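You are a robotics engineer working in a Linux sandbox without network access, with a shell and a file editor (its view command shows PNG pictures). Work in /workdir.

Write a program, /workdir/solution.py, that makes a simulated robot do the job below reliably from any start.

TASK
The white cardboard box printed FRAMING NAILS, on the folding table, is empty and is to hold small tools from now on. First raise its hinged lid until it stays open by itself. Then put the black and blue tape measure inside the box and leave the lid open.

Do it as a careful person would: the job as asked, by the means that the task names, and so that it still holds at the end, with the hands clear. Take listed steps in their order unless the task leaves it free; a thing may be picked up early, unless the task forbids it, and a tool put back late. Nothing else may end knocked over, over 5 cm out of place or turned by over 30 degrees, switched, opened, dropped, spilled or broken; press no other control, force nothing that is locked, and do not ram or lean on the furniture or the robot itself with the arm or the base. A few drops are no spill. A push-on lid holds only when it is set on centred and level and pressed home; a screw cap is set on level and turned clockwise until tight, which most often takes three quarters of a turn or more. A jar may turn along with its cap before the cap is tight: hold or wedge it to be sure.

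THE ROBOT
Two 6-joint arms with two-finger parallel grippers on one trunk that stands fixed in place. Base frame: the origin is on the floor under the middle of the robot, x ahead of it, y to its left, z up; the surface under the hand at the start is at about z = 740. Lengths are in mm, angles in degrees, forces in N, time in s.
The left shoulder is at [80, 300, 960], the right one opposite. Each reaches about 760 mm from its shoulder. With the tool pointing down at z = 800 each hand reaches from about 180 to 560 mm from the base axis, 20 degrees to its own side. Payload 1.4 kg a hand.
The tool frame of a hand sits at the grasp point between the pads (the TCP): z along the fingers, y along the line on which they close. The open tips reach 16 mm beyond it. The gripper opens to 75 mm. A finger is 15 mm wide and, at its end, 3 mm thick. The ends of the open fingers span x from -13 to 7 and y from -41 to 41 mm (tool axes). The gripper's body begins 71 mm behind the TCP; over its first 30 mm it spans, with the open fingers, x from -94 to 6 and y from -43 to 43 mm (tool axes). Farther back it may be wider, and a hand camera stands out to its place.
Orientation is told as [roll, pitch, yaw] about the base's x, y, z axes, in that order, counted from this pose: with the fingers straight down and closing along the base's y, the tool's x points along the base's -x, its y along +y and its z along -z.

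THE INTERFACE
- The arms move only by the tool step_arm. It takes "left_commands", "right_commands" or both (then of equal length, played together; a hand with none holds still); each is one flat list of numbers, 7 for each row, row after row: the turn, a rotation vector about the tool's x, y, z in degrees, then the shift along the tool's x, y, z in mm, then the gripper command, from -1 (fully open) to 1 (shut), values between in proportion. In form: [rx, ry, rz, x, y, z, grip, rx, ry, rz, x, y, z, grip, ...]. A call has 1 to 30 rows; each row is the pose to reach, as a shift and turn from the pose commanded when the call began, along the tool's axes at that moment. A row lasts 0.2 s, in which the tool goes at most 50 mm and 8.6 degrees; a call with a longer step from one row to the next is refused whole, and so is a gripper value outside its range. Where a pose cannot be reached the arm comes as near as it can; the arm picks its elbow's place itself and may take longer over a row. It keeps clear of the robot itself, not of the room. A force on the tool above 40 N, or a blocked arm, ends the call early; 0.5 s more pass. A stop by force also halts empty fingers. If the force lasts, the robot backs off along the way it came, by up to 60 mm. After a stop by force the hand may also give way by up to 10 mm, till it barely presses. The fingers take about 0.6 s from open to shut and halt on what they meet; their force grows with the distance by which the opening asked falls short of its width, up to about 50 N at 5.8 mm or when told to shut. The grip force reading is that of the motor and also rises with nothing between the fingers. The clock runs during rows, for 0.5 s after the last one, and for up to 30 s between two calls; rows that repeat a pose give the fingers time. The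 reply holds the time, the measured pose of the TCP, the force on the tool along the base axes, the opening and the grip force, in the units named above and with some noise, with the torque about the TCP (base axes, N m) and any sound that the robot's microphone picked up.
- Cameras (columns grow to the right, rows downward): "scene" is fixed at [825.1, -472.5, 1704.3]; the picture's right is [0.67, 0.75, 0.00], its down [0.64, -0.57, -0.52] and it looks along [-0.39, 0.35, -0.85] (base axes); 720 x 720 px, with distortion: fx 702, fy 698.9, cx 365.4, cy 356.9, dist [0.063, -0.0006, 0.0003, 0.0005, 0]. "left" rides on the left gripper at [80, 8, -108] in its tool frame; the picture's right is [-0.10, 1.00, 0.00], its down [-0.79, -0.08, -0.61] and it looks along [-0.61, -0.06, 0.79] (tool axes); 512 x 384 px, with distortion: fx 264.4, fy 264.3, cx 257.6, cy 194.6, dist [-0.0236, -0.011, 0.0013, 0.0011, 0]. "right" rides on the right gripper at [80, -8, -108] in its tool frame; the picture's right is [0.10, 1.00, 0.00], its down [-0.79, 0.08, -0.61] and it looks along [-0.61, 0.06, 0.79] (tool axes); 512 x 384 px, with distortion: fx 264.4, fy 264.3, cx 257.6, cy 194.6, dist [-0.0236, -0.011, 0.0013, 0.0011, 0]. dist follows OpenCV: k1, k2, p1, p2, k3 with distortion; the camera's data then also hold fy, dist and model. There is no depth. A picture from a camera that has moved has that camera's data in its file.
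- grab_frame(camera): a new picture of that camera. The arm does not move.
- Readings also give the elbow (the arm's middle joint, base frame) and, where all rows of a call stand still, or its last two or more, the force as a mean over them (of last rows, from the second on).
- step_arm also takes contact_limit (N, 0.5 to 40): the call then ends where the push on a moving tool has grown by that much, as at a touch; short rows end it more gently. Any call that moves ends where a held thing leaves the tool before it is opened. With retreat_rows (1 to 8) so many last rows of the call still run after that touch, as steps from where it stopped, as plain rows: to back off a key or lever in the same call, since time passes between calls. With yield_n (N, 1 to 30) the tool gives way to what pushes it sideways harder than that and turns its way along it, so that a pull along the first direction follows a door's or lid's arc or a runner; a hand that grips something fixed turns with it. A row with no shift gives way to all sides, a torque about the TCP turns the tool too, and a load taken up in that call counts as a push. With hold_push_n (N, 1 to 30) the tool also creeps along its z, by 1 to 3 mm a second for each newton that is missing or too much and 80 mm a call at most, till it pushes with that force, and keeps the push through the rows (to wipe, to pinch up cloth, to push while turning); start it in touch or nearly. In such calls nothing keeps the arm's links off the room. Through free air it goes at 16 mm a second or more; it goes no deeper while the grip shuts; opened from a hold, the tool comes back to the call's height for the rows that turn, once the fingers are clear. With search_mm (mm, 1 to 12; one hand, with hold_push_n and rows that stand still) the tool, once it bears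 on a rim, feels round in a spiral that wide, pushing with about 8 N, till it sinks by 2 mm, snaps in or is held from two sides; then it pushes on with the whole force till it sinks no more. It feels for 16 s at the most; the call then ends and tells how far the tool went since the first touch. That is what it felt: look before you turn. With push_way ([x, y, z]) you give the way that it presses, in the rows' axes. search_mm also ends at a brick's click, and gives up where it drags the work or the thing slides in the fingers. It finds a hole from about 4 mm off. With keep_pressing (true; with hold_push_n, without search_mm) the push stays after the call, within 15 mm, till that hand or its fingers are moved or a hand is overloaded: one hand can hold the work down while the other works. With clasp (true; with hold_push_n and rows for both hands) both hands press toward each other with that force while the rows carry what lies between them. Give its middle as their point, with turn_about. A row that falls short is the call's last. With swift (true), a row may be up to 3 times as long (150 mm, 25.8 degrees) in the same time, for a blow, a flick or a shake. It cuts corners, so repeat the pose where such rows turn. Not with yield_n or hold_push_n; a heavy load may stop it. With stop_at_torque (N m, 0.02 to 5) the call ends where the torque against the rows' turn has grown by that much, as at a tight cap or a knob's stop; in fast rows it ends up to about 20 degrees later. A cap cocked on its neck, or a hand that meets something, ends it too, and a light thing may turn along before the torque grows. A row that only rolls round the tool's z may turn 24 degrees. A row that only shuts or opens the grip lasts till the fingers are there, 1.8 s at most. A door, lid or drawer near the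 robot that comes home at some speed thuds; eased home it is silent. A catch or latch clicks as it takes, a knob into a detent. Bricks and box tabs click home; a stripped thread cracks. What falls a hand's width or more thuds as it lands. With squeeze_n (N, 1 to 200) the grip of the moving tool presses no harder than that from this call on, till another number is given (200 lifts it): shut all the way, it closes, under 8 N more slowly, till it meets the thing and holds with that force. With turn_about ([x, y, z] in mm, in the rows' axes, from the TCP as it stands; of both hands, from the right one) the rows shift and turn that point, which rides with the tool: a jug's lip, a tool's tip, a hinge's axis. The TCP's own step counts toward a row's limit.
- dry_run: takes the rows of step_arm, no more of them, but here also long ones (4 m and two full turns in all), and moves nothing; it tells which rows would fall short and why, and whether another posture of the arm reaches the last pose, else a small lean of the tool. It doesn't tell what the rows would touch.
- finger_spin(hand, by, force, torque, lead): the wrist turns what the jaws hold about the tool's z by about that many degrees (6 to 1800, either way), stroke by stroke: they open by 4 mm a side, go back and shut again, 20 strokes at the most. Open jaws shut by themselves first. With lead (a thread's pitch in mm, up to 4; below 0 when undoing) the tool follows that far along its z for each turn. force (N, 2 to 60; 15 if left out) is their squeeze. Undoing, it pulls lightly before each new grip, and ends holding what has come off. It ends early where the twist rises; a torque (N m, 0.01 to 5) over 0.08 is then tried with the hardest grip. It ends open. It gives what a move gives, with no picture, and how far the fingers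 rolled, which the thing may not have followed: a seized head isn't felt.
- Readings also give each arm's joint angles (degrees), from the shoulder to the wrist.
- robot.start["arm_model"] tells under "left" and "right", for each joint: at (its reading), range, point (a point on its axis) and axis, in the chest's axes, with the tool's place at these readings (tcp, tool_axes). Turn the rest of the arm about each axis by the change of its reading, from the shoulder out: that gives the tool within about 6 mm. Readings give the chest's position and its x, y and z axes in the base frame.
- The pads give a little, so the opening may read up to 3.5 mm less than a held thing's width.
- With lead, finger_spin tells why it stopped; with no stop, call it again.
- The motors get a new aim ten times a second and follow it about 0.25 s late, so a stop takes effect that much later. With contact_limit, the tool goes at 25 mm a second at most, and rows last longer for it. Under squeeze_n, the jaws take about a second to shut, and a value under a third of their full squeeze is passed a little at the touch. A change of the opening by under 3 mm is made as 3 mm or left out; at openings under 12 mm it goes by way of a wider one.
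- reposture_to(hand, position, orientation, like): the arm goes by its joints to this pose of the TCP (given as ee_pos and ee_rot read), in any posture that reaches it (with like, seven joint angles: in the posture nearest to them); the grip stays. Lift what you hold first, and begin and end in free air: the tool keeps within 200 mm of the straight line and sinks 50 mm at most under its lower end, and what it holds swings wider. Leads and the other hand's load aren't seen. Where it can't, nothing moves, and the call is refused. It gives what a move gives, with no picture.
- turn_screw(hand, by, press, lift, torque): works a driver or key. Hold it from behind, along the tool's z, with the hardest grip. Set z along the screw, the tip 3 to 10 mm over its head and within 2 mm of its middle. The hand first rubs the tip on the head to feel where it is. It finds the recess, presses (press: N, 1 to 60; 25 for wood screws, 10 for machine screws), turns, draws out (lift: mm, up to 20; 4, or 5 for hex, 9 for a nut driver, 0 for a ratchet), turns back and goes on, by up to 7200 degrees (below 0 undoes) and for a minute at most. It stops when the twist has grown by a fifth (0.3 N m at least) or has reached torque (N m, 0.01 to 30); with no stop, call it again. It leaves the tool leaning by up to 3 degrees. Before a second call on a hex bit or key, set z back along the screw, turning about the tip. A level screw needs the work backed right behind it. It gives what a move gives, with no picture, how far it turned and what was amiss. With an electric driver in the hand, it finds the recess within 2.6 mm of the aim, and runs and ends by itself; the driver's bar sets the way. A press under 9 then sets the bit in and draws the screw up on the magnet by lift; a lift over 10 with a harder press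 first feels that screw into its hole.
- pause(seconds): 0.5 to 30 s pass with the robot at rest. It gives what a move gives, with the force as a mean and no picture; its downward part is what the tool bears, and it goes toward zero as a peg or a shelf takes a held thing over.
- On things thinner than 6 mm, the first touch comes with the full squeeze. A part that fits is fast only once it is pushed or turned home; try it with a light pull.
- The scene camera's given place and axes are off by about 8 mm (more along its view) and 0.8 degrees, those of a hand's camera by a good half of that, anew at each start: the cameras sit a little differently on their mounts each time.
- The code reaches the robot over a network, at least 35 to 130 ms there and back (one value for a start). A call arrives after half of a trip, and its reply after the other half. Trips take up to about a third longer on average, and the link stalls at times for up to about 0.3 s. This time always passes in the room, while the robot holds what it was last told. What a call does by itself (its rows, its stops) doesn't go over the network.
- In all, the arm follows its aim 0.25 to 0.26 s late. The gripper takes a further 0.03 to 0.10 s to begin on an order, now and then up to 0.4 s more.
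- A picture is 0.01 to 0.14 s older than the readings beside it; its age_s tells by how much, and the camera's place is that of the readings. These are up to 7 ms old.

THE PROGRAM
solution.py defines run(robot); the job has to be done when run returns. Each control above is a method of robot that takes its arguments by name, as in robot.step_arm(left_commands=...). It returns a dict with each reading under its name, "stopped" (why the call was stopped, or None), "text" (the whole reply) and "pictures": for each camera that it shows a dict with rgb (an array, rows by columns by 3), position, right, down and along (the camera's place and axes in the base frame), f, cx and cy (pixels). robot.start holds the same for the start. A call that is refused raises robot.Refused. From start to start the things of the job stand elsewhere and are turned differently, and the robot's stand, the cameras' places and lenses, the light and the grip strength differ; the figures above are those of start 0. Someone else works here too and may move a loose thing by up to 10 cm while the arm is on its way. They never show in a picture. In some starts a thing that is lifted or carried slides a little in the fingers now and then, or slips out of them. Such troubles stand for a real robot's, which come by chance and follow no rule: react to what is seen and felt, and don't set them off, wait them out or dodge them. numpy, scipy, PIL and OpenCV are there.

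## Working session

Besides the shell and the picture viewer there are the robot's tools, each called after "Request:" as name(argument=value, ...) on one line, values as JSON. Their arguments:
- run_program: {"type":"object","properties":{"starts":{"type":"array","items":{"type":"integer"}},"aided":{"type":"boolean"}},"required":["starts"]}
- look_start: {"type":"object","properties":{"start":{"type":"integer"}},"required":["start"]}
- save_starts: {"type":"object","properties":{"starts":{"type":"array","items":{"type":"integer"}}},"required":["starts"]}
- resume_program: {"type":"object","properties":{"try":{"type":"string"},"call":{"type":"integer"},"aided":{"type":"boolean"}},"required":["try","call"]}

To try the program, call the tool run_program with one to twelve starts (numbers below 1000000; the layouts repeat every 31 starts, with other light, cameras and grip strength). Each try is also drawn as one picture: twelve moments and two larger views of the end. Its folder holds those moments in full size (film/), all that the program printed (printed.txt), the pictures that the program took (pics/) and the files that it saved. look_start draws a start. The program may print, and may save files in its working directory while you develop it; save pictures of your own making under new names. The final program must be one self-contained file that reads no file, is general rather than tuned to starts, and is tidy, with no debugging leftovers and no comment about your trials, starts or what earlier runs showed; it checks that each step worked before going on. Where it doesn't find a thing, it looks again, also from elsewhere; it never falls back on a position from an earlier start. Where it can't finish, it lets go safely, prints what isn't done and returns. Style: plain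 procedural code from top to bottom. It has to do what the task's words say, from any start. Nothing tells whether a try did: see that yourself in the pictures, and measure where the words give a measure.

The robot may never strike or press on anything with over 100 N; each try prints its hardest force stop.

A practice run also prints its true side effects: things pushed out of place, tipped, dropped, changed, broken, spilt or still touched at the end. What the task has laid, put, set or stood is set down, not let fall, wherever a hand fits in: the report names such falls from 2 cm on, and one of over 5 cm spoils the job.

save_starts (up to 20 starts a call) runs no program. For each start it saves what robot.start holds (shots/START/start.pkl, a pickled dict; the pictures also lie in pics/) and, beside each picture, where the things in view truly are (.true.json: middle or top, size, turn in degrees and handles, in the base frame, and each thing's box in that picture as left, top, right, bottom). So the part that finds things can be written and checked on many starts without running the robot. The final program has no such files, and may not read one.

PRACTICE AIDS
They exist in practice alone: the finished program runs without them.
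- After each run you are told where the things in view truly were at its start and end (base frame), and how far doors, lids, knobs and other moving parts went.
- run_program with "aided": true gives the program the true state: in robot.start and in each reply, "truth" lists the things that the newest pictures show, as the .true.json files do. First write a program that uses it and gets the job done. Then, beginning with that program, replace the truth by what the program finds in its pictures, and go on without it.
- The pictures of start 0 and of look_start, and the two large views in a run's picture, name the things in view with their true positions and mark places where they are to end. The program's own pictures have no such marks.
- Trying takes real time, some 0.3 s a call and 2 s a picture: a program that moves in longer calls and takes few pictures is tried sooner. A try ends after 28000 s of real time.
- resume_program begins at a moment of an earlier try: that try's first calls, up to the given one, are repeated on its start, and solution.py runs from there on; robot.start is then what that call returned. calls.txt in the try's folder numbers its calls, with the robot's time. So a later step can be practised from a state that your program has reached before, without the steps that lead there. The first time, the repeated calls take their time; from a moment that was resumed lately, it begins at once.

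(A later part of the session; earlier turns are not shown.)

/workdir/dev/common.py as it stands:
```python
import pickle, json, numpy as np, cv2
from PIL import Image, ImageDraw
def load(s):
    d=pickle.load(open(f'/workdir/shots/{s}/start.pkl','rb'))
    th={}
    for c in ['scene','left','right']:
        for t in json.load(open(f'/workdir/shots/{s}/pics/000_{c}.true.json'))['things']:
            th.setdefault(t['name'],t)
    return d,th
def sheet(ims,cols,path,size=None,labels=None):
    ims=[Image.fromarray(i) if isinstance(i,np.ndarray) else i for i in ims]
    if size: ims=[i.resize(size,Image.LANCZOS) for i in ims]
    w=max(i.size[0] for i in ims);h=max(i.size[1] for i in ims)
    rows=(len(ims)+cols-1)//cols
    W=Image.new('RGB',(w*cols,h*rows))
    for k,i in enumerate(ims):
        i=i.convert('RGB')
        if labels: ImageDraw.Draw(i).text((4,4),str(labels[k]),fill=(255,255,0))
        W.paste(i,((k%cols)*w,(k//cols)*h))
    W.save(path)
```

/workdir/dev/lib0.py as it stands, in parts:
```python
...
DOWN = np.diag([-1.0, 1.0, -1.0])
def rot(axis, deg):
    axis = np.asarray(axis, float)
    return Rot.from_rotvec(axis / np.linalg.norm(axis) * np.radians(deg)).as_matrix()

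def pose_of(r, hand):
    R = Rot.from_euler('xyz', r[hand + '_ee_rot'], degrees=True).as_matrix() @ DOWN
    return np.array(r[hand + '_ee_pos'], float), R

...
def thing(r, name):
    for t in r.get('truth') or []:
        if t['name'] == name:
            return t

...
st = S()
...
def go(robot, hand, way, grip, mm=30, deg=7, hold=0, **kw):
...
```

```bash
cd /workdir; ls runs/003_start2 runs/003_start2/*/ | head -40; cut -c1-220 runs/003_start2/printed.txt; cat runs/003_start2/calls.txt | cut -c1-150 | head -5
```

```text
runs/003_start2:
calls.txt
film
film.png
pics
printed.txt
solution.py

runs/003_start2/film/:
00_0s.png
01_5s.png
02_5s.png
03_11s.png
04_11s.png
05_17s.png
06_17s.png
07_25s.png
08_25s.png
09_25s.png
10_25s.png
11_25s.png

runs/003_start2/pics/:
000_left.json
000_left.png
000_right.json
000_right.png
000_scene.json
000_scene.png
022_scene.json
022_scene.png
[ 0.69858984  0.10941769 -0.70710678] [-0.98795523 -0.15473998  0.        ]
right t 2.0 p [ 337.7 -226.6  897.7] err [2.5 0.1 1.4] [-0.2  0.2 -0.1] F [2.2, 1.1, 1.3] op 0.0 lid -0.0 box ([465.0, -206.0, 782.0], -81.0, 0) []
time: 2.0
left_ee_pos: [396.6, 298.9, 889.6]
left_ee_rot: [0.3, 0.3, -0.7]
left_force: [1.0, -0.5, -0.1]
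left_ft_torque: [0.0, -0.03, -0.03]
left_opening: 75.1
left_grip_force: 0.1
left_joint angles: [0.4, 26.7, 0.0, 92.3, 61.3, 90.3, -0.3]
left_elbow: [198.0, 299.2, 1195.9]
right_ee_pos: [337.7, -226.6, 897.7]
right_ee_rot: [0.1, -44.8, 9.0]
right_force: [2.2, 1.1, 1.3]
right_ft_torque: [-0.04, 0.01, -0.02]
right_opening: 0.0
right_grip_force: 41.1
right_joint angles: [17.2, -22.1, 0.0, 150.6, 7.0, 95.7, 5.8]
right_elbow: [-16.2, -323.0, 1205.1]
right joints allow a turn about the tool's z of: [120.0, -130.0]
chest position: [-0.2, 0.1, 959.9]
chest axes: [[1.0, 0.0, 0.0], [0.0, 1.0, 0.0], [0.0, 0.0, 1.0]]
dict_keys(['stopped', 'text', 'time', 'left_ee_pos', 'left_ee_rot', 'left_force', 'left_ft_torque', 'left_opening', 'left_grip_force', 'left_joint angles', 'left_elbow', 'right_ee_pos', 'right_ee_rot', 'right_force', 'ri
right t 3.3 p [ 344.7 -224.1  817.2] err [-0.4  1.1  0.9] [-0.2 -0.6  0.1] F [0.8, -1.9, 3.8] op 0.0 lid -0.0 box ([465.0, -206.0, 782.0], -81.0, 0) []
right t 4.1 p [ 342.1 -226.2  814.3] err [-3. -1. -2.] [0.3 0.4 0. ] F [-2.3, -0.1, 3.2] op 0.0 lid -0.0 box ([465.0, -206.0, 782.0], -81.0, 0) []
right t 5.5 p [ 368.4 -221.1  814.6] err [-3.4 -0.1 -1.7] [0.4 0.5 0.1] F [-4.8, 0.6, 1.0] op 0.0 lid 0.0 box ([473.0, -205.0, 782.0], -81.0, 0) []
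right t 6.3 p [ 370.7 -221.9  815. ] err [-1.1 -0.9 -1.3] [-0.2  0.3 -0.1] F [-3.8, -1.2, 1.6] op 0.0 lid 0.0 box ([475.0, -205.0, 782.0], -81.0, 0) []
right t 7.5 p [ 374.  -220.9  833. ] err [-0.7 -0.4 -3.3] [-0.1  0.6 -0.1] F [2.9, 0.5, -3.6] op 0.0 lid 4.6 box ([478.0, -204.0, 782.0], -81.0, 0) []
right t 8.9 p [ 386.4 -218.3  861.5] err [-0.5  0.3 -0.9] [-0.2 -0.   0. ] F [-1.7, 1.8, -3.9] op 0.0 lid 13.1 box ([486.0, -202.0, 782.0], -82.0, 0) []
right t 10.1 p [ 394.9 -216.2  888.8] err [1.3 1.4 1.2] [-0.1 -0.3  0.1] F [0.0, 1.1, -2.9] op 0.0 lid 22.4 box ([487.0, -202.0, 782.0], -82.0, 0) []
right t 11.3 p [ 404.8 -216.9  911.3] err [ 0.3 -1.  -0. ] [ 0.5 -0.1  0. ] F [-1.9, 1.1, -2.3] op 0.0 lid 30.3 box ([487.0, -202.0, 782.0], -82.0, 0) []
right t 12.7 p [ 429.4 -211.6  949.1] err [1.4 0.6 6.7] [-0.  -1.1  0.3] F [-4.4, -0.6, -2.4] op 0.0 lid 30.3 box ([487.0, -202.0, 782.0], -82.0, 0) []
right t 14.1 p [ 457.7 -207.   966. ] err [-1.   0.4 -0.2] [ 0.1 -0.1 -0.1] F [-4.6, -0.2, -2.9] op 0.0 lid 30.3 box ([487.0, -202.0, 782.0], -82.0, 0) []
right t 15.7 p [ 495.4 -201.4  981.8] err [0.9 0.4 0.6] [ 0.2 -0.2  0. ] F [-5.5, -1.6, -2.4] op 0.0 lid 30.3 box ([487.0, -202.0, 782.0], -82.0, 0) []
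right t 17.1 p [ 532.9 -195.3  987.6] err [0.1 0.5 1.3] [-0.4  0.1  0.1] F [-6.1, -1.1, -2.4] op 0.0 lid 30.3 box ([487.0, -202.0, 782.0], -82.0, 0) []
right t 18.4 p [ 570.5 -188.2  981.5] err [-0.7  1.5  0.3] [-0.2  0.2 -0.1] F [-5.0, -1.0, -1.4] op 0.0 lid 30.3 box ([487.0, -202.0, 782.0], -82.0, 0) []
right t 19.9 p [ 606.5 -185.1  966.9] err [-0.4 -1.   0.7] [ 0.1 -0.3 -0.2] F [-6.8, -1.3, -1.4] op 0.0 lid 30.3 box ([487.0, -202.0, 782.0], -82.0, 0) []
right t 21.6 p [ 480.  -205.5 1034.7] err [ 6.5 -0.5 -1.6] [-0.2 -0.3 -0.4] F [6.1, 0.6, 2.8] op 0.0 lid 30.3 box ([487.0, -202.0, 782.0], -82.0, 0) []
[{'name': 'framing nail box lid', 'centre': [497.0, -201.0, 867.0], 'handles': [[423.0, -212.0, 911.0]], 'moves': 'turns', 'axis': [-0.15, 0.99, 0.0], 'pivot': [566.0, -191.0, 825.0], 'now': 30.3, 'shut_open': [0.0, 125.
1 2.0 s step_arm
2 3.3 s step_arm
3 4.1 s step_arm
4 5.5 s step_arm
5 6.3 s step_arm
```

View /workdir/runs/003_start2/film.png

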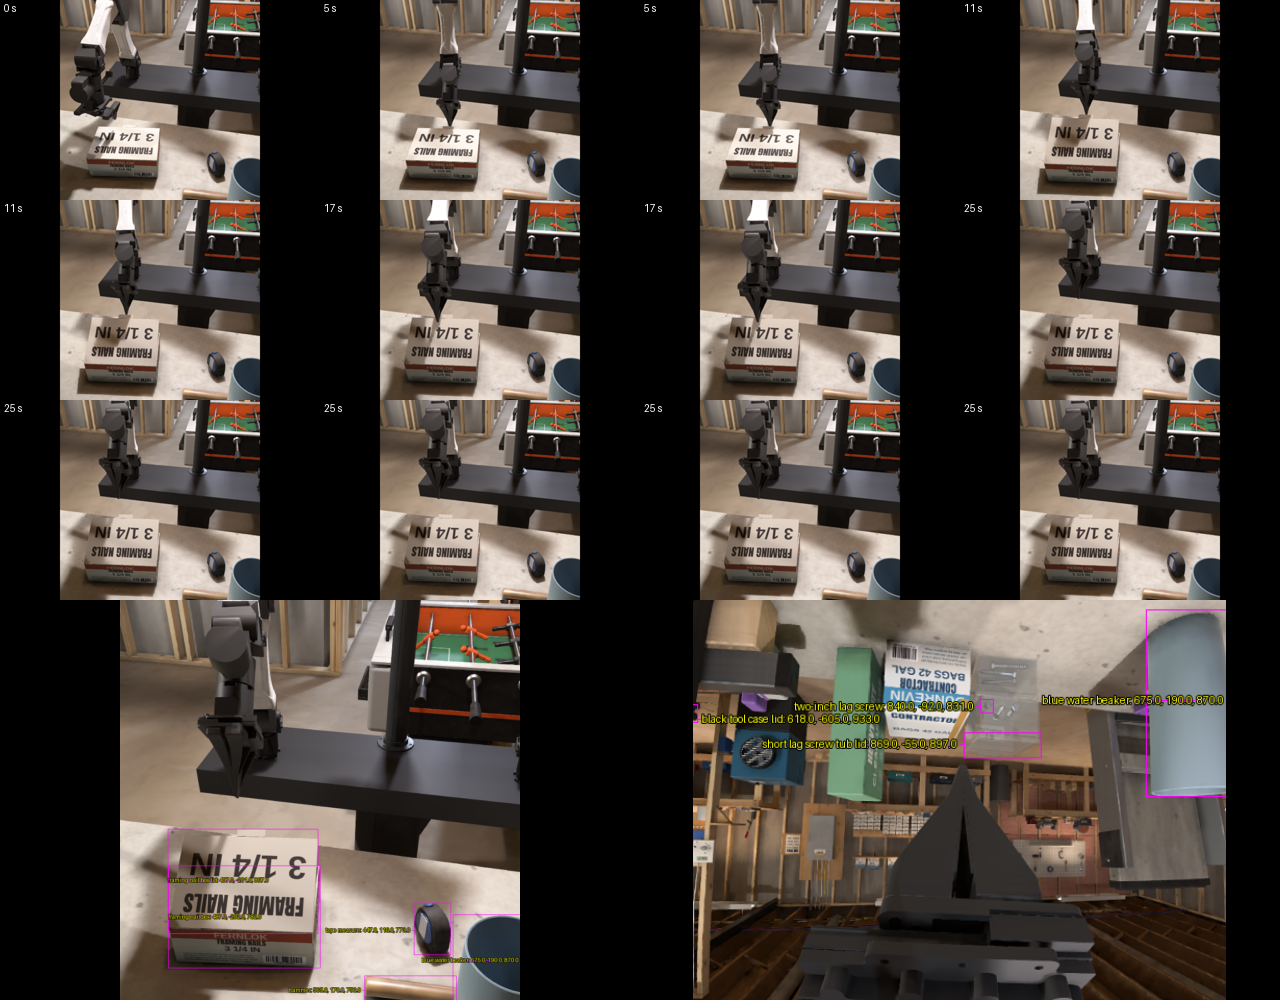

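```bash
cd /workdir/dev; cat > e2.py <<'E'

def run(robot):
    st.r = robot.start
    robot.grab_frame(camera='scene')
    l = thing(st.r, 'framing nail box lid')
    piv = np.array(l['pivot']); tab = np.array(l['handles'][0])
    out = tab - piv; out[2] = 0; out /= np.linalg.norm(out)
    up = np.array([0, 0, 1.]); ax = np.cross(out, up)
    yaw = np.degrees(np.arctan2(-out[1], -out[0]))
    R = rot(ax, -45) @ rot(up, yaw) @ DOWN
    def at(o, z): return piv + out * o + up * z - R[:, 2] * 16
    go(robot, 'right', [(at(170, 50), R)], 1)
    go(robot, 'right', [(at(140, 50), R)], 1, mm=10)
    for th in [30, 40, 50, 60, 70, 80, 90, 100, 110, 120, 130]:
        rad = 135
        go(robot, 'right', [(at(rad * np.cos(np.radians(th)), rad * np.sin(np.radians(th))), R)], 1, mm=10)
    go(robot, 'right', [(at(60, 200), R)], 1)
    robot.pause(seconds=3)
    print(robot.grab_frame(camera='scene')['truth'][0])
E
cat lib0.py e2.py > ../solution.py
```

```text
(no output)
```

Request:
resume_program(try="003_start2", call=9, aided=true)

```text
start 2: the program ran to its end; ended at 32 s after 17 calls; force stops 0; side effects: nail box was pushed out of place; picture: runs/004_start2/film.png
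truly, at the start (base frame, mm): framing nail box lid middle [463.0, -206.0, 826.0], turned to -0.0 degrees (shut 0.0, open 125.0); tape measure middle [447.0, 116.0, 773.0], turned -150.0 degrees; framing nail box middle [465.0, -206.0, 782.0], turned -81.0 degrees; hammer middle [565.0, 170.0, 756.0], turned 94.0 degrees; battery charger middle [375.0, 520.0, 779.0], turned 98.0 degrees; blue water beaker middle [675.0, 190.0, 870.0], turned 90.0 degrees; battery pack middle [539.0, 553.0, 766.0], turned 110.0 degrees; black tool case lid middle [618.0, -605.0, 933.0], turned to -0.0 degrees (shut 0.0, open 115.0); black tool case middle [615.0, -605.0, 832.0], turned 87.0 degrees; ear defenders middle [690.0, 500.0, 781.0], turned 170.0 degrees
truly, at the end (base frame, mm): framing nail box lid middle [641.0, -180.0, 901.0], turned to 110.0 degrees (shut 0.0, open 125.0); tape measure middle [447.0, 116.0, 773.0], turned -150.0 degrees; hammer middle [565.0, 170.0, 756.0], turned 94.0 degrees; battery charger middle [375.0, 520.0, 779.0], turned 98.0 degrees; framing nail box middle [533.0, -195.0, 782.0], turned -82.0 degrees; blue water beaker middle [675.0, 190.0, 870.0], turned 90.0 degrees; battery pack middle [539.0, 553.0, 766.0], turned 110.0 degrees; ear defenders middle [690.0, 500.0, 781.0], turned 170.0 degrees; two-inch lag screw middle [840.0, -92.0, 831.0], turned 2.0 degrees; short lag screw tub lid middle [869.0, -55.0, 897.0], turned to -0.0 degrees (shut 0.0, open 115.0); two-inch lag screw middle [843.0, -35.0, 831.0], turned 4.0 degrees; black tool case lid middle [618.0, -605.0, 933.0], turned to -0.0 degrees (shut 0.0, open 115.0); short lag screw tub middle [865.0, -55.0, 856.0], turned 87.0 degrees; two-inch lag screw middle [859.0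, -59.0, 831.0], turned 179.0 degrees
truly, parts that move: framing nail box lid turns from 0 (shut) to 125 (open) degrees: -0 at the start, -0 to 110 on the way, 110 at the end; black tool case lid turns from 0 (shut) to 115 (open) degrees: -0 at the start, -0 to -0 on the way, -0 at the end; short lag screw tub lid turns from 0 (shut) to 115 (open) degrees: -0 at the start, -0 to -0 on the way, -0 at the end; long lag screw tub lid turns from 0 (shut) to 115 (open) degrees: -0 at the start, -0 to -0 on the way, -0 at the end
right t 12.4 p [ 390.4 -218.5  891.7] err [ 3.8 -1.2  5.4] [-0.1 -0.3 -0.2] F [5.0, -1.5, 0.6] op 0.0 lid 30.1 box ([487.0, -202.0, 782.0], -82.0, 0) []
right t 13.6 p [ 412.2 -212.8  885.8] err [-4.1  0.2 -0.5] [ 0.3 -0.1  0.1] F [-5.6, -2.6, -0.9] op 0.0 lid 29.8 box ([492.0, -201.0, 783.0], -82.0, 0) []
right t 15.0 p [ 438.7 -208.1  904.2] err [-0.4  1.5  0.4] [-0.3 -0.4  0.1] F [-7.7, 0.2, -0.9] op 0.0 lid 30.0 box ([519.0, -195.0, 782.0], -83.0, 0) []
right t 16.2 p [ 453.3 -207.1  923.6] err [0.8 0.6 0.5] [-0.1 -0.   0.1] F [-7.1, -2.3, -1.5] op 0.0 lid 36.5 box ([524.0, -195.0, 782.0], -82.0, 0) []
right t 17.4 p [ 468.8 -204.9  939.6] err [-0.2  0.4 -0.1] [ 0.  -0.1  0.1] F [-4.7, -1.0, -1.2] op 0.0 lid 42.7 box ([527.0, -195.0, 782.0], -83.0, 0) []
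right t 18.6 p [ 488.2 -202.8  954.7] err [ 0.2 -0.3  1.5] [ 0.1 -0.2  0.1] F [-6.4, -0.1, -0.7] op 0.0 lid 50.2 box ([530.0, -195.0, 782.0], -82.0, 0) []
right t 19.8 p [ 509.8 -199.   965.7] err [0.7 0.4 2.5] [-0.1 -0.3 -0. ] F [-4.5, -0.2, -1.2] op 0.0 lid 58.0 box ([533.0, -195.0, 782.0], -82.0, 0) []
right t 20.9 p [ 532.6 -196.3  968.9] err [ 1.  -0.3 -0.4] [-0.  -0.1 -0. ] F [-7.2, -0.2, -1.4] op 0.0 lid 66.3 box ([533.0, -195.0, 782.0], -82.0, 0) []
right t 22.1 p [ 554.6 -192.   970.8] err [-0.2  0.6 -0.5] [ 0.  -0.1  0. ] F [-9.8, -1.3, -3.4] op 0.0 lid 73.9 box ([533.0, -195.0, 782.0], -82.0, 0) []
right t 23.3 p [ 577.9 -189.5  970. ] err [-0.1 -0.3  0.7] [ 0.1 -0.1  0.1] F [-8.2, -1.1, -2.6] op 0.0 lid 81.6 box ([533.0, -195.0, 782.0], -82.0, 0) []
right t 24.5 p [ 599.9 -185.9  962.4] err [-0.6  0.  -0.8] [-0.   0.2 -0. ] F [-11.4, -1.7, -2.6] op 0.0 lid 90.4 box ([533.0, -195.0, 782.0], -82.0, 0) []
right t 25.7 p [ 621.5 -182.7  953.5] err [-0.1  0.1  0.3] [-0.   0.1 -0. ] F [-7.6, 0.8, -3.1] op 0.0 lid 99.9 box ([533.0, -195.0, 782.0], -82.0, 0) []
right t 26.9 p [ 641.2 -179.9  940.7] err [0.5 0.1 1. ] [ 0. -0.  0.] F [-8.5, -1.8, -1.7] op 0.0 lid 110.0 box ([533.0, -195.0, 782.0], -82.0, 0) []
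right t 28.7 p [ 501.8 -203.1 1031.6] err [ 6.4 -1.7 -4.7] [-0.4  0.1 -0.4] F [7.5, 1.1, 3.0] op 0.0 lid 110.0 box ([533.0, -195.0, 782.0], -82.0, 0) []
{'name': 'framing nail box lid', 'centre': [641.0, -180.0, 901.0], 'handles': [[670.0, -176.0, 982.0]], 'moves': 'turns', 'axis': [-0.14, 0.99, 0.0], 'pivot': [612.0, -184.0, 825.0], 'now': 110.0, 'shut_open': [0.0, 125.0]}
```

```bash
cd /workdir/dev; cat > e3.py <<'E'

def run(robot):
    st.r = robot.start
    robot.grab_frame(camera='scene')
    go(robot, 'right', [(np.array([400, -215, 1030.]), rot([0,0,1],8)@DOWN)], -1)
    robot.grab_frame(camera='right')
    go(robot, 'right', [(np.array([480, -205, 900.]), rot([0,1,0],-25)@DOWN)], -1)
    robot.grab_frame(camera='right')
    go(robot, 'right', [(np.array([400, -215, 1030.]), rot([0,0,1],8)@DOWN)], -1)
    go(robot, 'left', [(np.array([450, 150, 1000.]), rot([0,0,1],-90)@DOWN), (np.array([530, 0, 950.]), rot([1,0,0],-20)@rot([0,0,1],-90)@DOWN)], -1)
    robot.grab_frame(camera='left')
    robot.grab_frame(camera='scene')
E
cat lib0.py e3.py > ../solution.py; tail -3 ../runs/004_start2/calls.txt
```

```text
24 28.7 s step_arm
25 32.3 s pause
26 32.4 s grab_frame
```

Request:
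resume_program(try="004_start2", call=25, aided=true)

```text
start 2: the program ran to its end; ended at 41 s after 9 calls; force stops 0; side effects: nail box was pushed out of place; picture: runs/005_start2/film.png
truly, at the start (base frame, mm): framing nail box lid middle [463.0, -206.0, 826.0], turned to -0.0 degrees (shut 0.0, open 125.0); tape measure middle [447.0, 116.0, 773.0], turned -150.0 degrees; framing nail box middle [465.0, -206.0, 782.0], turned -81.0 degrees; hammer middle [565.0, 170.0, 756.0], turned 94.0 degrees; battery charger middle [375.0, 520.0, 779.0], turned 98.0 degrees; blue water beaker middle [675.0, 190.0, 870.0], turned 90.0 degrees; battery pack middle [539.0, 553.0, 766.0], turned 110.0 degrees; black tool case lid middle [618.0, -605.0, 933.0], turned to -0.0 degrees (shut 0.0, open 115.0); black tool case middle [615.0, -605.0, 832.0], turned 87.0 degrees; ear defenders middle [690.0, 500.0, 781.0], turned 170.0 degrees
truly, at the end (base frame, mm): framing nail box lid middle [641.0, -180.0, 901.0], turned to 110.0 degrees (shut 0.0, open 125.0); tape measure middle [447.0, 116.0, 773.0], turned -150.0 degrees; framing nail box inside top [533.0, -195.0, 743.0], turned -82.0 degrees; blue water beaker middle [675.0, 190.0, 870.0], turned 90.0 degrees; framing nail box middle [533.0, -195.0, 782.0], turned -82.0 degrees; hammer middle [565.0, 170.0, 756.0], turned 94.0 degrees
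truly, parts that move: framing nail box lid turns from 0 (shut) to 125 (open) degrees: -0 at the start, -0 to 110 on the way, 110 at the end; black tool case lid turns from 0 (shut) to 115 (open) degrees: -0 at the start, -0 to -0 on the way, -0 at the end; short lag screw tub lid turns from 0 (shut) to 115 (open) degrees: -0 at the start, -0 to -0 on the way, -0 at the end; long lag screw tub lid turns from 0 (shut) to 115 (open) degrees: -0 at the start, -0 to -0 on the way, -0 at the end
right t 34.5 p [ 408.8 -215.9 1031.7] err [ 8.8 -0.9  1.7] [ 0.7 -6.9  0.1] F [-5.5, -1.9, -3.4] op 74.5 lid 110.0 box ([533.0, -195.0, 782.0], -82.0, 0) []
right t 36.4 p [ 482.  -202.1  906.2] err [2.  2.9 6.2] [-0.9 -0.5  0.1] F [1.8, -0.3, 1.6] op 74.5 lid 110.0 box ([533.0, -195.0, 782.0], -82.0, 0) []
right t 38.0 p [ 406.9 -212.7 1009. ] err [  6.9   2.3 -21. ] [ 0.5 -2.5  1.5] F [-5.6, -1.4, -3.3] op 74.5 lid 110.0 box ([533.0, -195.0, 782.0], -82.0, 0) []
left t 41.0 p [440.4 174.9 983.9] err [-89.6 174.9  33.9] [ -3.   19.9 -14.2] F [-2.3, 1.7, -1.6] op 75.1 lid 110.0 box ([533.0, -195.0, 782.0], -82.0, 0) []
```

```bash
cd /workdir/dev; ls ../runs/005_start2/pics/*.png; python3 - <<'E'
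from common import *
import glob
fs=sorted(glob.glob('../runs/005_start2/pics/*.png'))
fs=[f for f in fs if '/000_' not in f]
ims=[Image.open(f).convert('RGB') for f in fs[1:]]
ims=[i.resize((768,576)) if i.size[0]==512 else i.crop((0,180,720,720)).resize((768,576)) for i in ims]
sheet(ims,2,'z.png')
E
```

```text
../runs/005_start2/pics/033_scene.png
../runs/005_start2/pics/035_right.png
../runs/005_start2/pics/037_right.png
../runs/005_start2/pics/041_left.png
../runs/005_start2/pics/042_scene.png
```

View /workdir/dev/z.png

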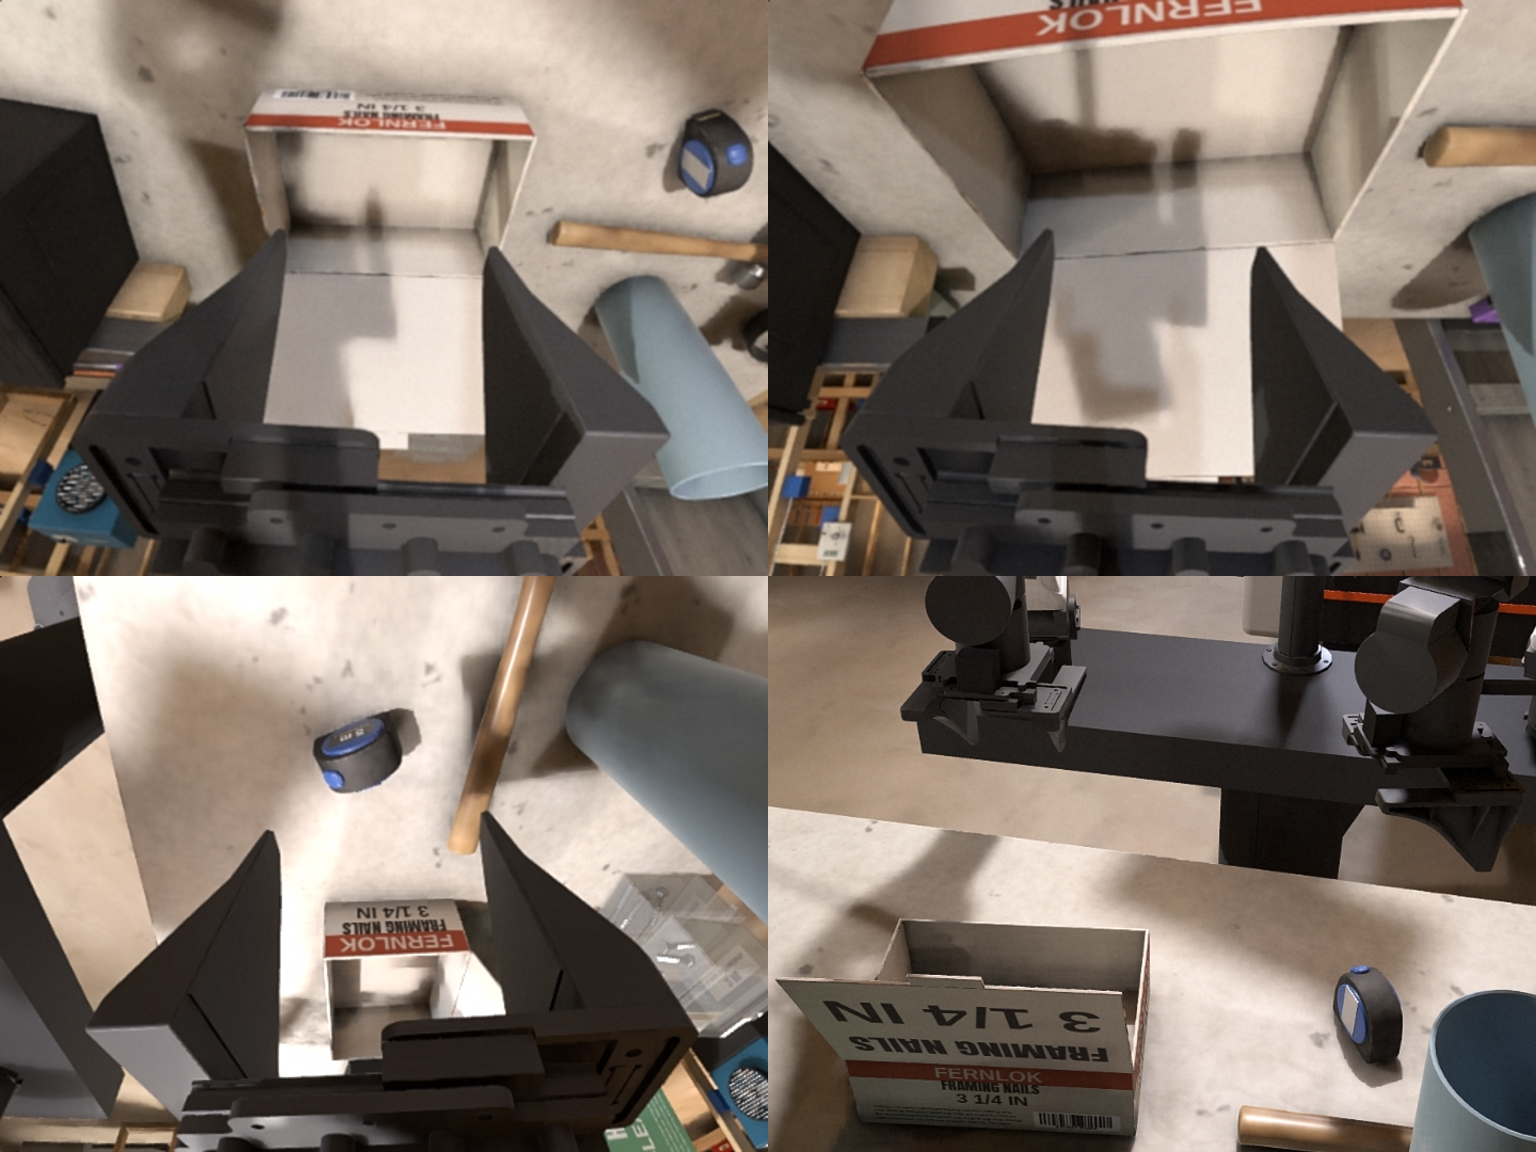

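```bash
cd /workdir/dev; cat > z.py <<'E'
from common import *
from lib0 import *
d,th=load(2)
pic=d['pictures']['right']; p,R=pose_of(d,'right')
K=np.array([[pic['f'],0,pic['cx']],[0,pic['fy'],pic['cy']],[0,0,1]])
C=np.array([pic['right'],pic['down'],pic['along']]).T
print('cam in tool',R.T@(pic['position']-p), (R.T@C).round(3))
def bp(u,v,axis,val):
    n=cv2.undistortPoints(np.array([[[u/1.5,v/1.5]]]),K,pic['dist'])[0,0]
    dd=R.T@C@np.array([n[0],n[1],1]); o=R.T@(pic['position']-p)
    return (o+dd*(val-o[axis])/dd[axis]).round(1)
for uv in [(490,248),(485,268),(484,300),(485,380),(487,480),(585,432),(530,335),(545,482)]: print(uv,bp(*uv,1,37.5))
for uv in [(281,230),(285,250),(278,320),(265,422),(200,400),(235,310)]: print(uv,bp(*uv,1,-37.5))
for uv in [(498,248),(520,272),(560,320),(620,375),(655,405),(670,435),(585,432)]: print(uv,bp(*uv,0,5))
# side views with a grid in the tool's xz plane
ims=[]
for s,hand in [(6,'right'),(18,'right'),(21,'right'),(22,'left')]:
    d,th=load(s); pic=d['pictures']['scene']; p,R=pose_of(d,hand)
    K=np.array([[pic['f'],0,pic['cx']],[0,pic['fy'],pic['cy']],[0,0,1]]);C=np.array([pic['right'],pic['down'],pic['along']]).T
    def pr(P):
        X=(np.atleast_2d(P)@R.T+p-pic['position'])@C
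        return cv2.projectPoints(X,np.zeros(3),np.zeros(3),K,pic['dist'])[0][:,0]
    c=pr([-40,0,-110])[0]
    k=3
    M=np.array([[k,0,400-k*c[0]],[0,k,400-k*c[1]]])
    im=cv2.warpAffine((255*(pic['rgb']/255.)**0.55).astype(np.uint8),M,(800,800),flags=cv2.INTER_CUBIC)
    def ln(a,b,col):
        q=pr([a,b])*k+M[:,2]; cv2.line(im,tuple(q[0].astype(int)),tuple(q[1].astype(int)),col,1,cv2.LINE_AA)
    for x in range(-150,101,50): ln([x,0,0],[x,0,-250],(255,0,0))
    for z in range(0,-251,-50): ln([-150,0,z],[100,0,z],(255,0,0))
    for y in (-100,-50,50,100): ln([-94,y,-71],[6,y,-71],(0,255,0))
    ims.append(im)
sheet(ims,2,'z.png')
E
python3 z.py
```

```text
cam in tool [  80.2639069    -6.53787118 -109.19061997] [[ 0.095 -0.787 -0.609]
 [ 0.996  0.074  0.06 ]
 [-0.002 -0.612  0.791]]
(490, 248) [10.1 37.5 12. ]
(485, 268) [ 2.1 37.5 11.1]
(484, 300) [-6.3 37.5  2.6]
(485, 380) [-23.1  37.5 -20.3]
(487, 480) [-41.   37.5 -46.3]
(585, 432) [ 17.3  37.5 -66.4]
(530, 335) [ 12.5  37.5 -34.9]
(545, 482) [ -4.1  37.5 -65.4]
(281, 230) [  7.5 -37.5  17.1]
(285, 250) [ -3.4 -37.5  21.1]
(278, 320) [-22.7 -37.5   2.2]
(265, 422) [-44.7 -37.5 -27.1]
(200, 400) [ 11.5 -37.5 -60. ]
(235, 310) [ 14.1 -37.5 -35. ]
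(498, 248) [ 5.  43.9 21.3]
(520, 272) [ 5.  48.4  5.8]
(560, 320) [  5.   54.1 -19. ]
(620, 375) [  5.   63.3 -40. ]
(655, 405) [  5.   68.1 -49.4]
(670, 435) [  5.   67.1 -57.9]
(585, 432) [  5.   46.1 -58. ]
```

View /workdir/dev/z.png

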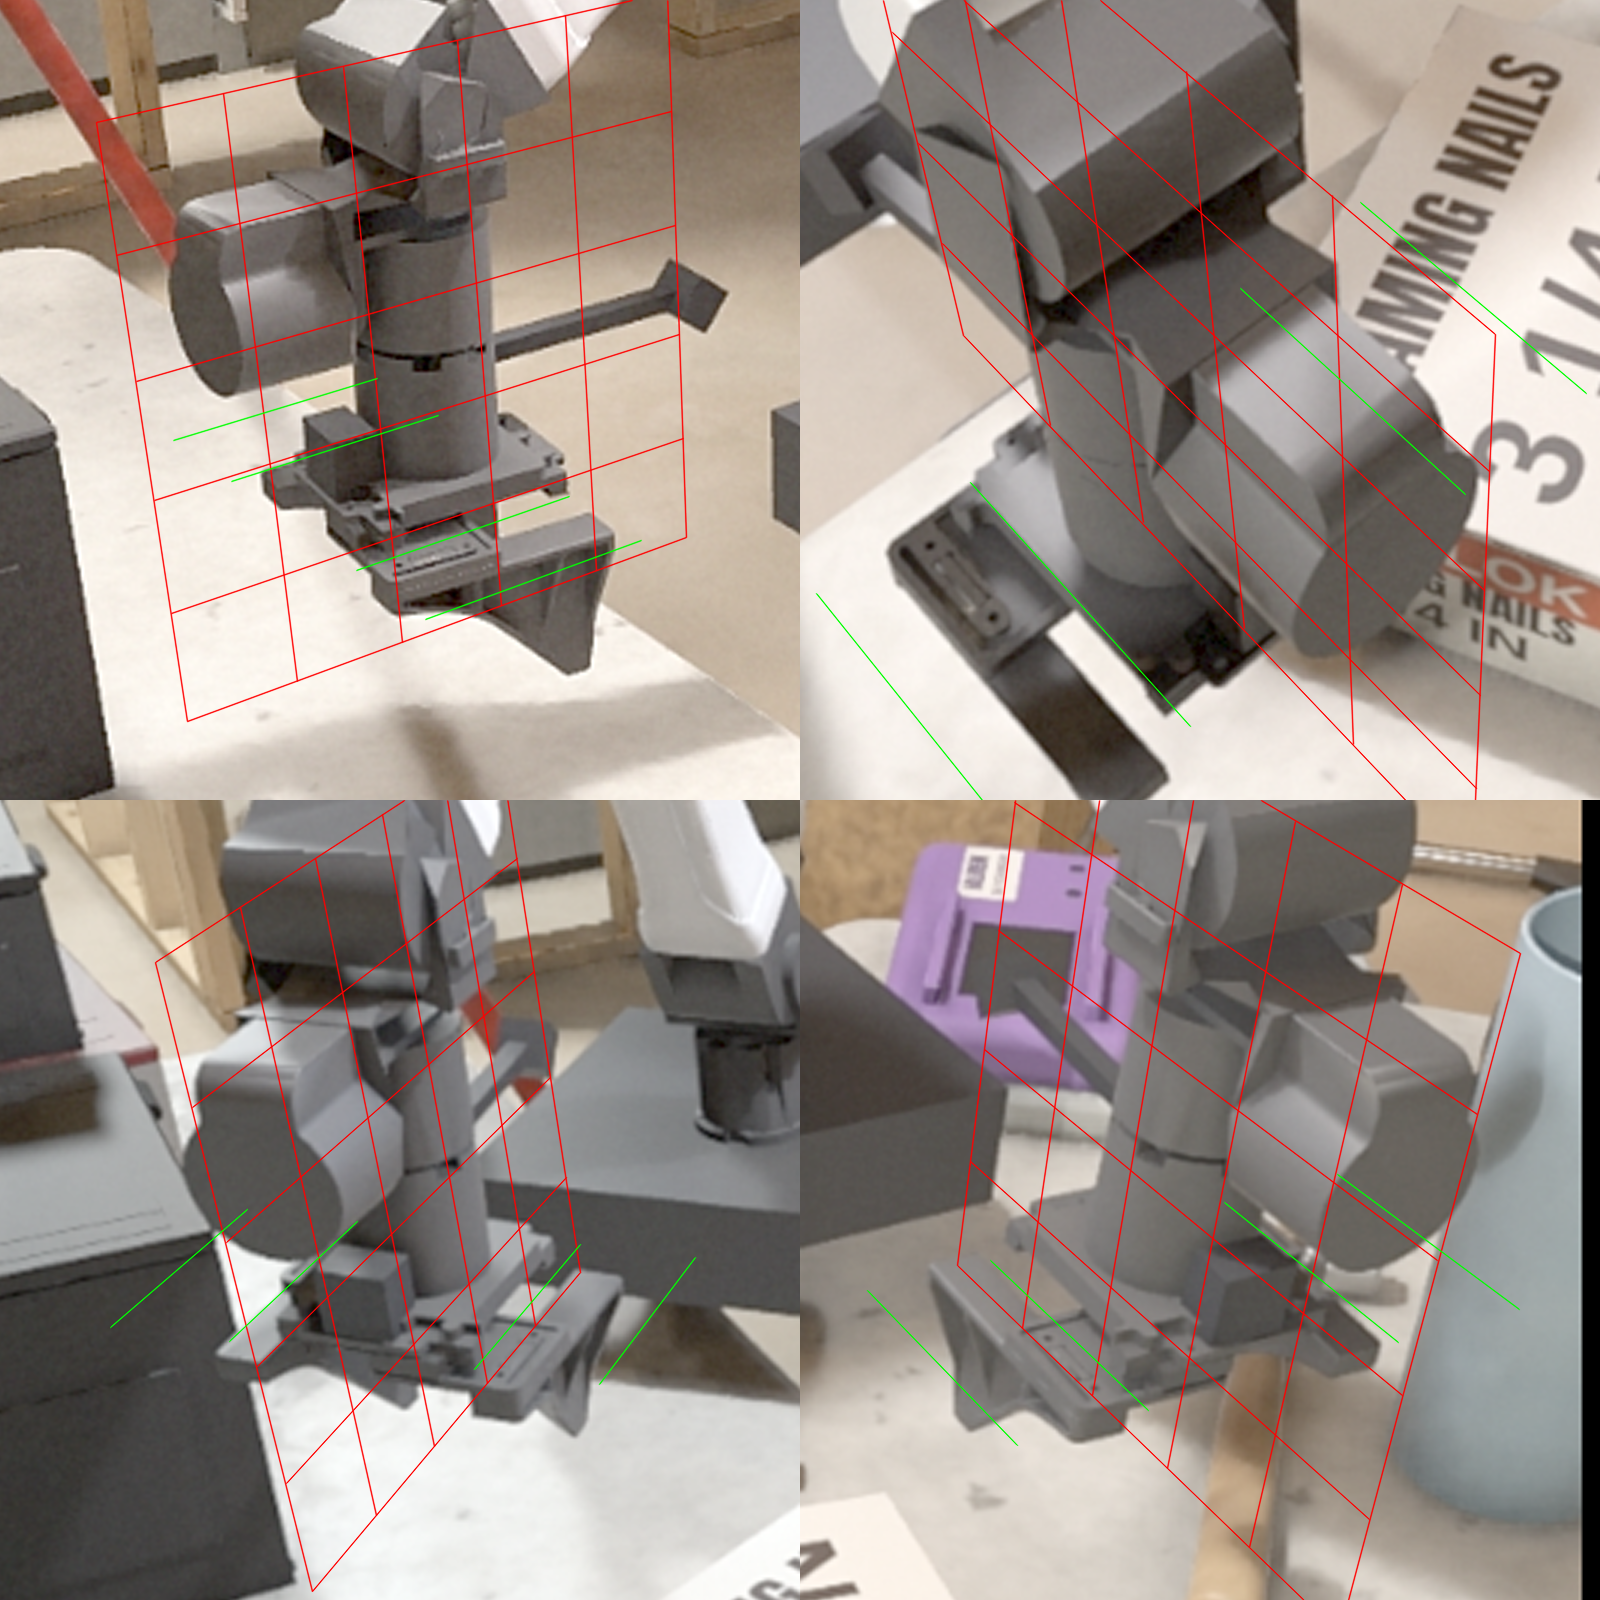

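```bash
cd /workdir/dev; cat > kin.py <<'E'
import numpy as np
from scipy.spatial.transform import Rotation as Rot
UP=np.array([0,0,1.]); DOWN=np.diag([-1.,1,-1])
BASE={'left':np.array([60.,300,960]),'right':np.array([60.,-300,960])}
UPPER,FORE,WRIST,CRANK=264.0,252.3,73.8,13.78
CENTRE=np.array([-43.2,0,-166.8])
LOW=np.array([-140,-88,2,-88,-88,-118.]); HIGH=np.array([140,118,175,88,88,118.])
def turn(axis,deg):
    return Rot.from_rotvec(np.radians(np.asarray(deg,float))[...,None]*np.asarray(axis,float)).as_matrix()
def joints_for(hand,p,R):
    w=p+R@CENTRE-BASE[hand]
    swing=np.arctan2(w[...,1],w[...,0])
    L=np.swapaxes(turn(UP,np.degrees(swing)),-1,-2)@R
    side=np.arcsin(np.clip(L[...,1,2],-1,1))
    pitch=np.arctan2(L[...,0,2],L[...,2,2])%(2*np.pi)
    roll=np.arctan2(L[...,1,0],L[...,1,1])
    r=np.hypot(w[...,0],w[...,1])-20-WRIST*np.sin(pitch); h=w[...,2]-WRIST*np.cos(pitch)
    c=(r*r+h*h-UPPER**2-FORE**2)/(2*UPPER*FORE)
    bend=np.arccos(np.clip(c,-1,1))
    lift=np.arctan2(r,h)-np.arctan2(FORE*np.sin(bend),UPPER+FORE*np.cos(bend))
    q=np.degrees(np.stack([swing,lift,bend,pitch-lift-bend,side,roll],-1))+[0,0,CRANK,-CRANK,0,0]
    room=np.minimum(np.minimum(q-LOW,HIGH-q).min(-1),(UPPER+FORE-np.hypot(r,h))/2)
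    return q,room
def frames(hand,q):
    S=turn(UP,q[...,0]); a=[q[...,1],q[...,1]+q[...,2]-CRANK,q[...,1]+q[...,2]+q[...,3]]
    F=[S@turn([0,1,0],x) for x in a]
    sh=BASE[hand]+20*S[...,0]; el=sh+UPPER*F[0][...,2]; wr=el+FORE*F[1][...,2]; w=wr+WRIST*F[2][...,2]
    R=F[2]@turn([-1,0,0],q[...,4])@turn(UP,q[...,5])
    return w-R@CENTRE,R,el,wr,F[2]
if __name__=='__main__':
    from lib0 import pose_of
    for hand,r in [('right',{'right_ee_pos':[337.7,-226.6,897.7],'right_ee_rot':[0.1,-44.8,9.0]}),('left',{'left_ee_pos':[396.6,298.9,889.6],'left_ee_rot':[0.3,0.3,-0.7]})]:
        p,R=pose_of(r,hand); q,m=joints_for(hand,p,R); print(q.round(1),m); f=frames(hand,q); print(f[0]-p,np.abs(f[1]-R).max(),f[2])
E
python3 kin.py
cat > feas.py <<'E'
from common import *
from kin import *
zs=np.arange(16,-59,-2.)
xm=np.interp(-zs,[-16,-10,0,27,40,45],[-9,-13,-22,-43,-65,-90]); hy=np.interp(-zs,[-16,-5,19,40,50],[3,8,16,25,30])
FING=np.array([[x,y,z] for z,a,b in zip(zs,xm,hy) for x,y in [(6,b),(6,-b),(6,0),(a,b*.6),(a,-b*.6),((a+6)/2,b),((a+6)/2,-b)]])-[0,0,16]
# box frame: x along hinge, y = out, z up, origin on hinge
cands=[];par=[]
for az in range(-90,91,15):
  for tilt in range(30,81,10):
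    for roll in range(-180,180,15):
        cands.append(turn(UP,-90+az)@turn([0,1,0],-tilt)@DOWN@turn(UP,roll)); par.append((az,tilt,roll))
cands=np.array(cands);par=np.array(par)
def depth(P,rho,s=0):
    x=P[...,0]+s;y=P[...,1]+np.asarray(rho)[...,None]
    inside=((abs(x)<25)&(y<176))|((abs(x)<117.5)&(y<160))
    return np.where(inside,P[...,2],-99).max(-1)
P=FING@np.swapaxes(cands,1,2)
low=np.where(P[...,2]<45,P[...,1],99).min(-1)
rho=162-low
d=depth(P,rho)
sl=np.hypot((depth(P,rho)-depth(P,rho+6))/6,(depth(P,rho,6)-depth(P,rho,-6))/12)
ok=(d<28)&(rho<167)&(sl<1.3)
print(ok.sum(),len(ok))
cands,par,rho,d,sl=[a[ok] for a in (cands,par,rho,d,sl)]
ths=np.arange(0,121,10.)
tips=[]
for t in ths:
    Lr=turn([1,0,0],t); P=FING@np.swapaxes(Lr.T@cands,1,2)
    r=rho+(140-rho)*np.clip((t-30)/40,0,1)
    n=depth(P,r); tips.append(np.stack([0*r,r,-n],-1)@Lr.T)
tips=np.stack(tips,1)
for s in range(31):
    _,th=load(s); l=th['framing nail box lid']; piv=np.array(l['pivot']); out=np.array(l['handles'][0])-piv; out[2]=0; out/=np.linalg.norm(out)
    B=np.stack([np.cross(out,UP),out,UP],1)
    txt=f'{s} tab {l["handles"][0][:2]} az {np.degrees(np.arctan2(out[1],out[0])):.0f}'
    for hand in ['right','left']:
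        R=(B@cands)[:,None].repeat(len(ths),1); p=tips@B.T+piv-16*R[...,2]
        q,m=joints_for(hand,p,R); m0=m[:,0]; m=m.min(1)
        k=np.argmax(np.minimum(m,15)-10*sl)
        txt+=f' | {hand} n0={(m0>8).sum()} n={(m>8).sum()} {par[k]} m={m[k]:.0f} sl={sl[k]:.2f}'
    print(txt)
E
python3 feas.py
```

```text
[ 17.2 -22.3 150.7   7.1  -5.7   5.9] 24.29975016231691
[ 5.68434189e-14  0.00000000e+00 -2.27373675e-13] 5.551115123125783e-16 [ -16.53392075 -323.73406246 1204.27458067]
[-0.4 26.5 92.6 61.3  0.3  0.3] 26.734123475204626
[0.00000000e+00 0.00000000e+00 3.41060513e-13] 6.661338147750939e-16 [ 197.63529932  299.09183032 1196.34134516]
331 1872Traceback (most recent call last):
  File "/workdir/dev/feas.py", line 38, in <module>
    q,m=joints_for(hand,p,R); m0=m[:,0]; m=m.min(1)
        ~~~~~~~~~~^^^^^^^^^^
  File "/workdir/dev/kin.py", line 13, in joints_for
    L=np.swapaxes(turn(UP,np.degrees(swing)),-1,-2)@R
                  ~~~~^^^^^^^^^^^^^^^^^^^^^^
  File "/workdir/dev/kin.py", line 9, in turn
    return Rot.from_rotvec(np.radians(np.asarray(deg,float))[...,None]*np.asarray(axis,float)).as_matrix()
           ~~~~~~~~~~~~~~~^^^^^^^^^^^^^^^^^^^^^^^^^^^^^^^^^^^^^^^^^^^^^^^^^^^^^^^^^^^^^^^^^^^^
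  File "scipy/spatial/transform/_rotation.pyx", line 1280, in scipy.spatial.transform._rotation.Rotation.from_rotvec
ValueError: Expected `rot_vec` to have shape (3,) or (N, 3), got (331, 13, 3)
```

```bash
cd /workdir/dev; python3 - <<'E'
s=open('kin.py').read()
s=s.replace("""    return Rot.from_rotvec(np.radians(np.asarray(deg,float))[...,None]*np.asarray(axis,float)).as_matrix()
""","""    a=np.radians(np.asarray(deg,float))[...,None,None]; K=np.cross(np.eye(3),np.asarray(axis,float))
    return np.eye(3)+np.sin(a)*K+(1-np.cos(a))*(K@K)
""")
open('kin.py','w').write(s)
E
python3 kin.py; python3 feas.py
```

```text
[ 17.2 -22.3 150.7   7.1  -5.7   5.9] 24.29975016231691
[ 0.00000000e+00 -2.84217094e-14  0.00000000e+00] 5.551115123125783e-16 [ -16.53392075 -323.73406246 1204.27458067]
[-0.4 26.5 92.6 61.3  0.3  0.3] 26.734123475204626
[0.00000000e+00 0.00000000e+00 3.41060513e-13] 3.3306690738754696e-16 [ 197.63529932  299.09183032 1196.34134516]
331 1872
0 tab [608.0, -325.0] az -66 | right n0=3 n=0 [-45  60 165] m=1 sl=0.42 | left n0=0 n=0 [ -60   50 -180] m=-190 sl=0.54
1 tab [545.0, -213.0] az -155 | right n0=84 n=40 [  0  70 105] m=18 sl=0.66 | left n0=10 n=0 [-30  80 -75] m=-13 sl=0.37
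2 tab [378.0, -220.0] az -171 | right n0=41 n=14 [ -60   70 -165] m=18 sl=0.42 | left n0=55 n=19 [-30  80 -75] m=28 sl=0.37
3 tab [469.0, -290.0] az -82 | right n0=76 n=40 [-30  60 135] m=20 sl=0.72 | left n0=0 n=0 [ -60   50 -180] m=-117 sl=0.54
4 tab [533.0, -272.0] az -146 | right n0=96 n=54 [-15  60 -75] m=25 sl=0.66 | left n0=0 n=0 [-30  80 -75] m=-16 sl=0.37
5 tab [338.0, -326.0] az -114 | right n0=152 n=53 [-15  70 105] m=18 sl=0.66 | left n0=0 n=0 [ -60   80 -165] m=-46 sl=0.26
6 tab [606.0, -214.0] az -41 | right n0=5 n=0 [-60  70 165] m=-4 sl=0.59 | left n0=0 n=0 [  60   50 -180] m=-174 sl=0.54
7 tab [464.0, -109.0] az 94 | right n0=41 n=17 [  45   70 -105] m=18 sl=0.86 | left n0=100 n=10 [15 80 90] m=12 sl=0.56
8 tab [585.0, -134.0] az 90 | right n0=20 n=13 [  45   80 -120] m=11 sl=0.51 | left n0=50 n=0 [  45   80 -135] m=-27 sl=0.48
9 tab [583.0, -254.0] az 62 | right n0=5 n=0 [  45   50 -180] m=1 sl=0.78 | left n0=0 n=0 [ 45  80 135] m=-31 sl=1.05
10 tab [595.0, -197.0] az -58 | right n0=16 n=7 [-45  80 120] m=9 sl=0.51 | left n0=0 n=0 [ -60   50 -180] m=-144 sl=0.54
11 tab [588.0, -131.0] az 52 | right n0=0 n=0 [  60   50 -180] m=-26 sl=0.54 | left n0=2 n=2 [30 80 75] m=13 sl=0.37
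12 tab [490.0, -335.0] az -72 | right n0=43 n=16 [-45  70 105] m=18 sl=0.86 | left n0=0 n=0 [ -60   50 -180] m=-162 sl=0.54
13 tab [479.0, -191.0] az -87 | right n0=102 n=55 [-30  80 -75] m=16 sl=0.37 | left n0=0 n=0 [ -60   60 -165] m=-59 sl=0.67
14 tab [498.0, -267.0] az -118 | right n0=108 n=61 [-15  80 105] m=20 sl=0.55 | left n0=0 n=0 [-60  70 165] m=-26 sl=0.59
15 tab [356.0, -178.0] az 108 | right n0=115 n=48 [  30   60 -135] m=14 sl=0.72 | left n0=115 n=0 [  0  80 105] m=0 sl=0.55
16 tab [462.0, 223.0] az 105 | right n0=0 n=0 [  60   70 -180] m=-29 sl=0.17 | left n0=111 n=59 [  15   80 -105] m=15 sl=0.55
17 tab [486.0, -270.0] az -76 | right n0=68 n=34 [-30  70 135] m=15 sl=0.60 | left n0=0 n=0 [ -60   50 -180] m=-121 sl=0.54
18 tab [463.0, -55.0] az 24 | right n0=0 n=0 [ -60   50 -180] m=-40 sl=0.54 | left n0=9 n=0 [  45   70 -150] m=4 sl=0.73
19 tab [393.0, -181.0] az -112 | right n0=105 n=54 [15 60 75] m=28 sl=0.66 | left n0=3 n=0 [-60  70 165] m=-18 sl=0.59
20 tab [537.0, -287.0] az -90 | right n0=76 n=45 [-45  80  90] m=24 sl=0.67 | left n0=0 n=0 [ -60   60 -165] m=-105 sl=0.67
21 tab [501.0, -45.0] az 66 | right n0=0 n=0 [  60   50 -180] m=-9 sl=0.54 | left n0=65 n=38 [30 80 75] m=27 sl=0.37
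22 tab [495.0, 234.0] az 82 | right n0=0 n=0 [  60   50 -180] m=-95 sl=0.54 | left n0=80 n=42 [  15   70 -135] m=18 sl=0.60
23 tab [638.0, -56.0] az 52 | right n0=0 n=0 [  60   50 -180] m=-70 sl=0.54 | left n0=0 n=0 [30 80 75] m=-4 sl=0.37
24 tab [544.0, -98.0] az 131 | right n0=76 n=47 [30 80 75] m=17 sl=0.37 | left n0=113 n=0 [  0  80 135] m=-32 sl=0.45
25 tab [480.0, -267.0] az -105 | right n0=108 n=60 [-30  80  90] m=18 sl=0.52 | left n0=0 n=0 [ -60   80 -180] m=-44 sl=0.09
26 tab [504.0, -144.0] az 34 | right n0=0 n=0 [  60   50 -180] m=-35 sl=0.54 | left n0=1 n=1 [ 45  80 -45] m=9 sl=1.00
27 tab [432.0, -121.0] az 115 | right n0=85 n=43 [  15   70 -135] m=18 sl=0.60 | left n0=113 n=0 [  0  80 105] m=2 sl=0.55
28 tab [451.0, -61.0] az 100 | right n0=36 n=15 [  45   70 -105] m=18 sl=0.86 | left n0=101 n=33 [ 15  80 -90] m=16 sl=0.56
29 tab [322.0, -172.0] az 177 | right n0=87 n=36 [-15  60 -75] m=28 sl=0.66 | left n0=88 n=45 [-30  80  90] m=22 sl=0.52
30 tab [433.0, -171.0] az 178 | right n0=73 n=42 [-30  80 -75] m=13 sl=0.37 | left n0=82 n=4 [-45  80 105] m=11 sl=0.67
```

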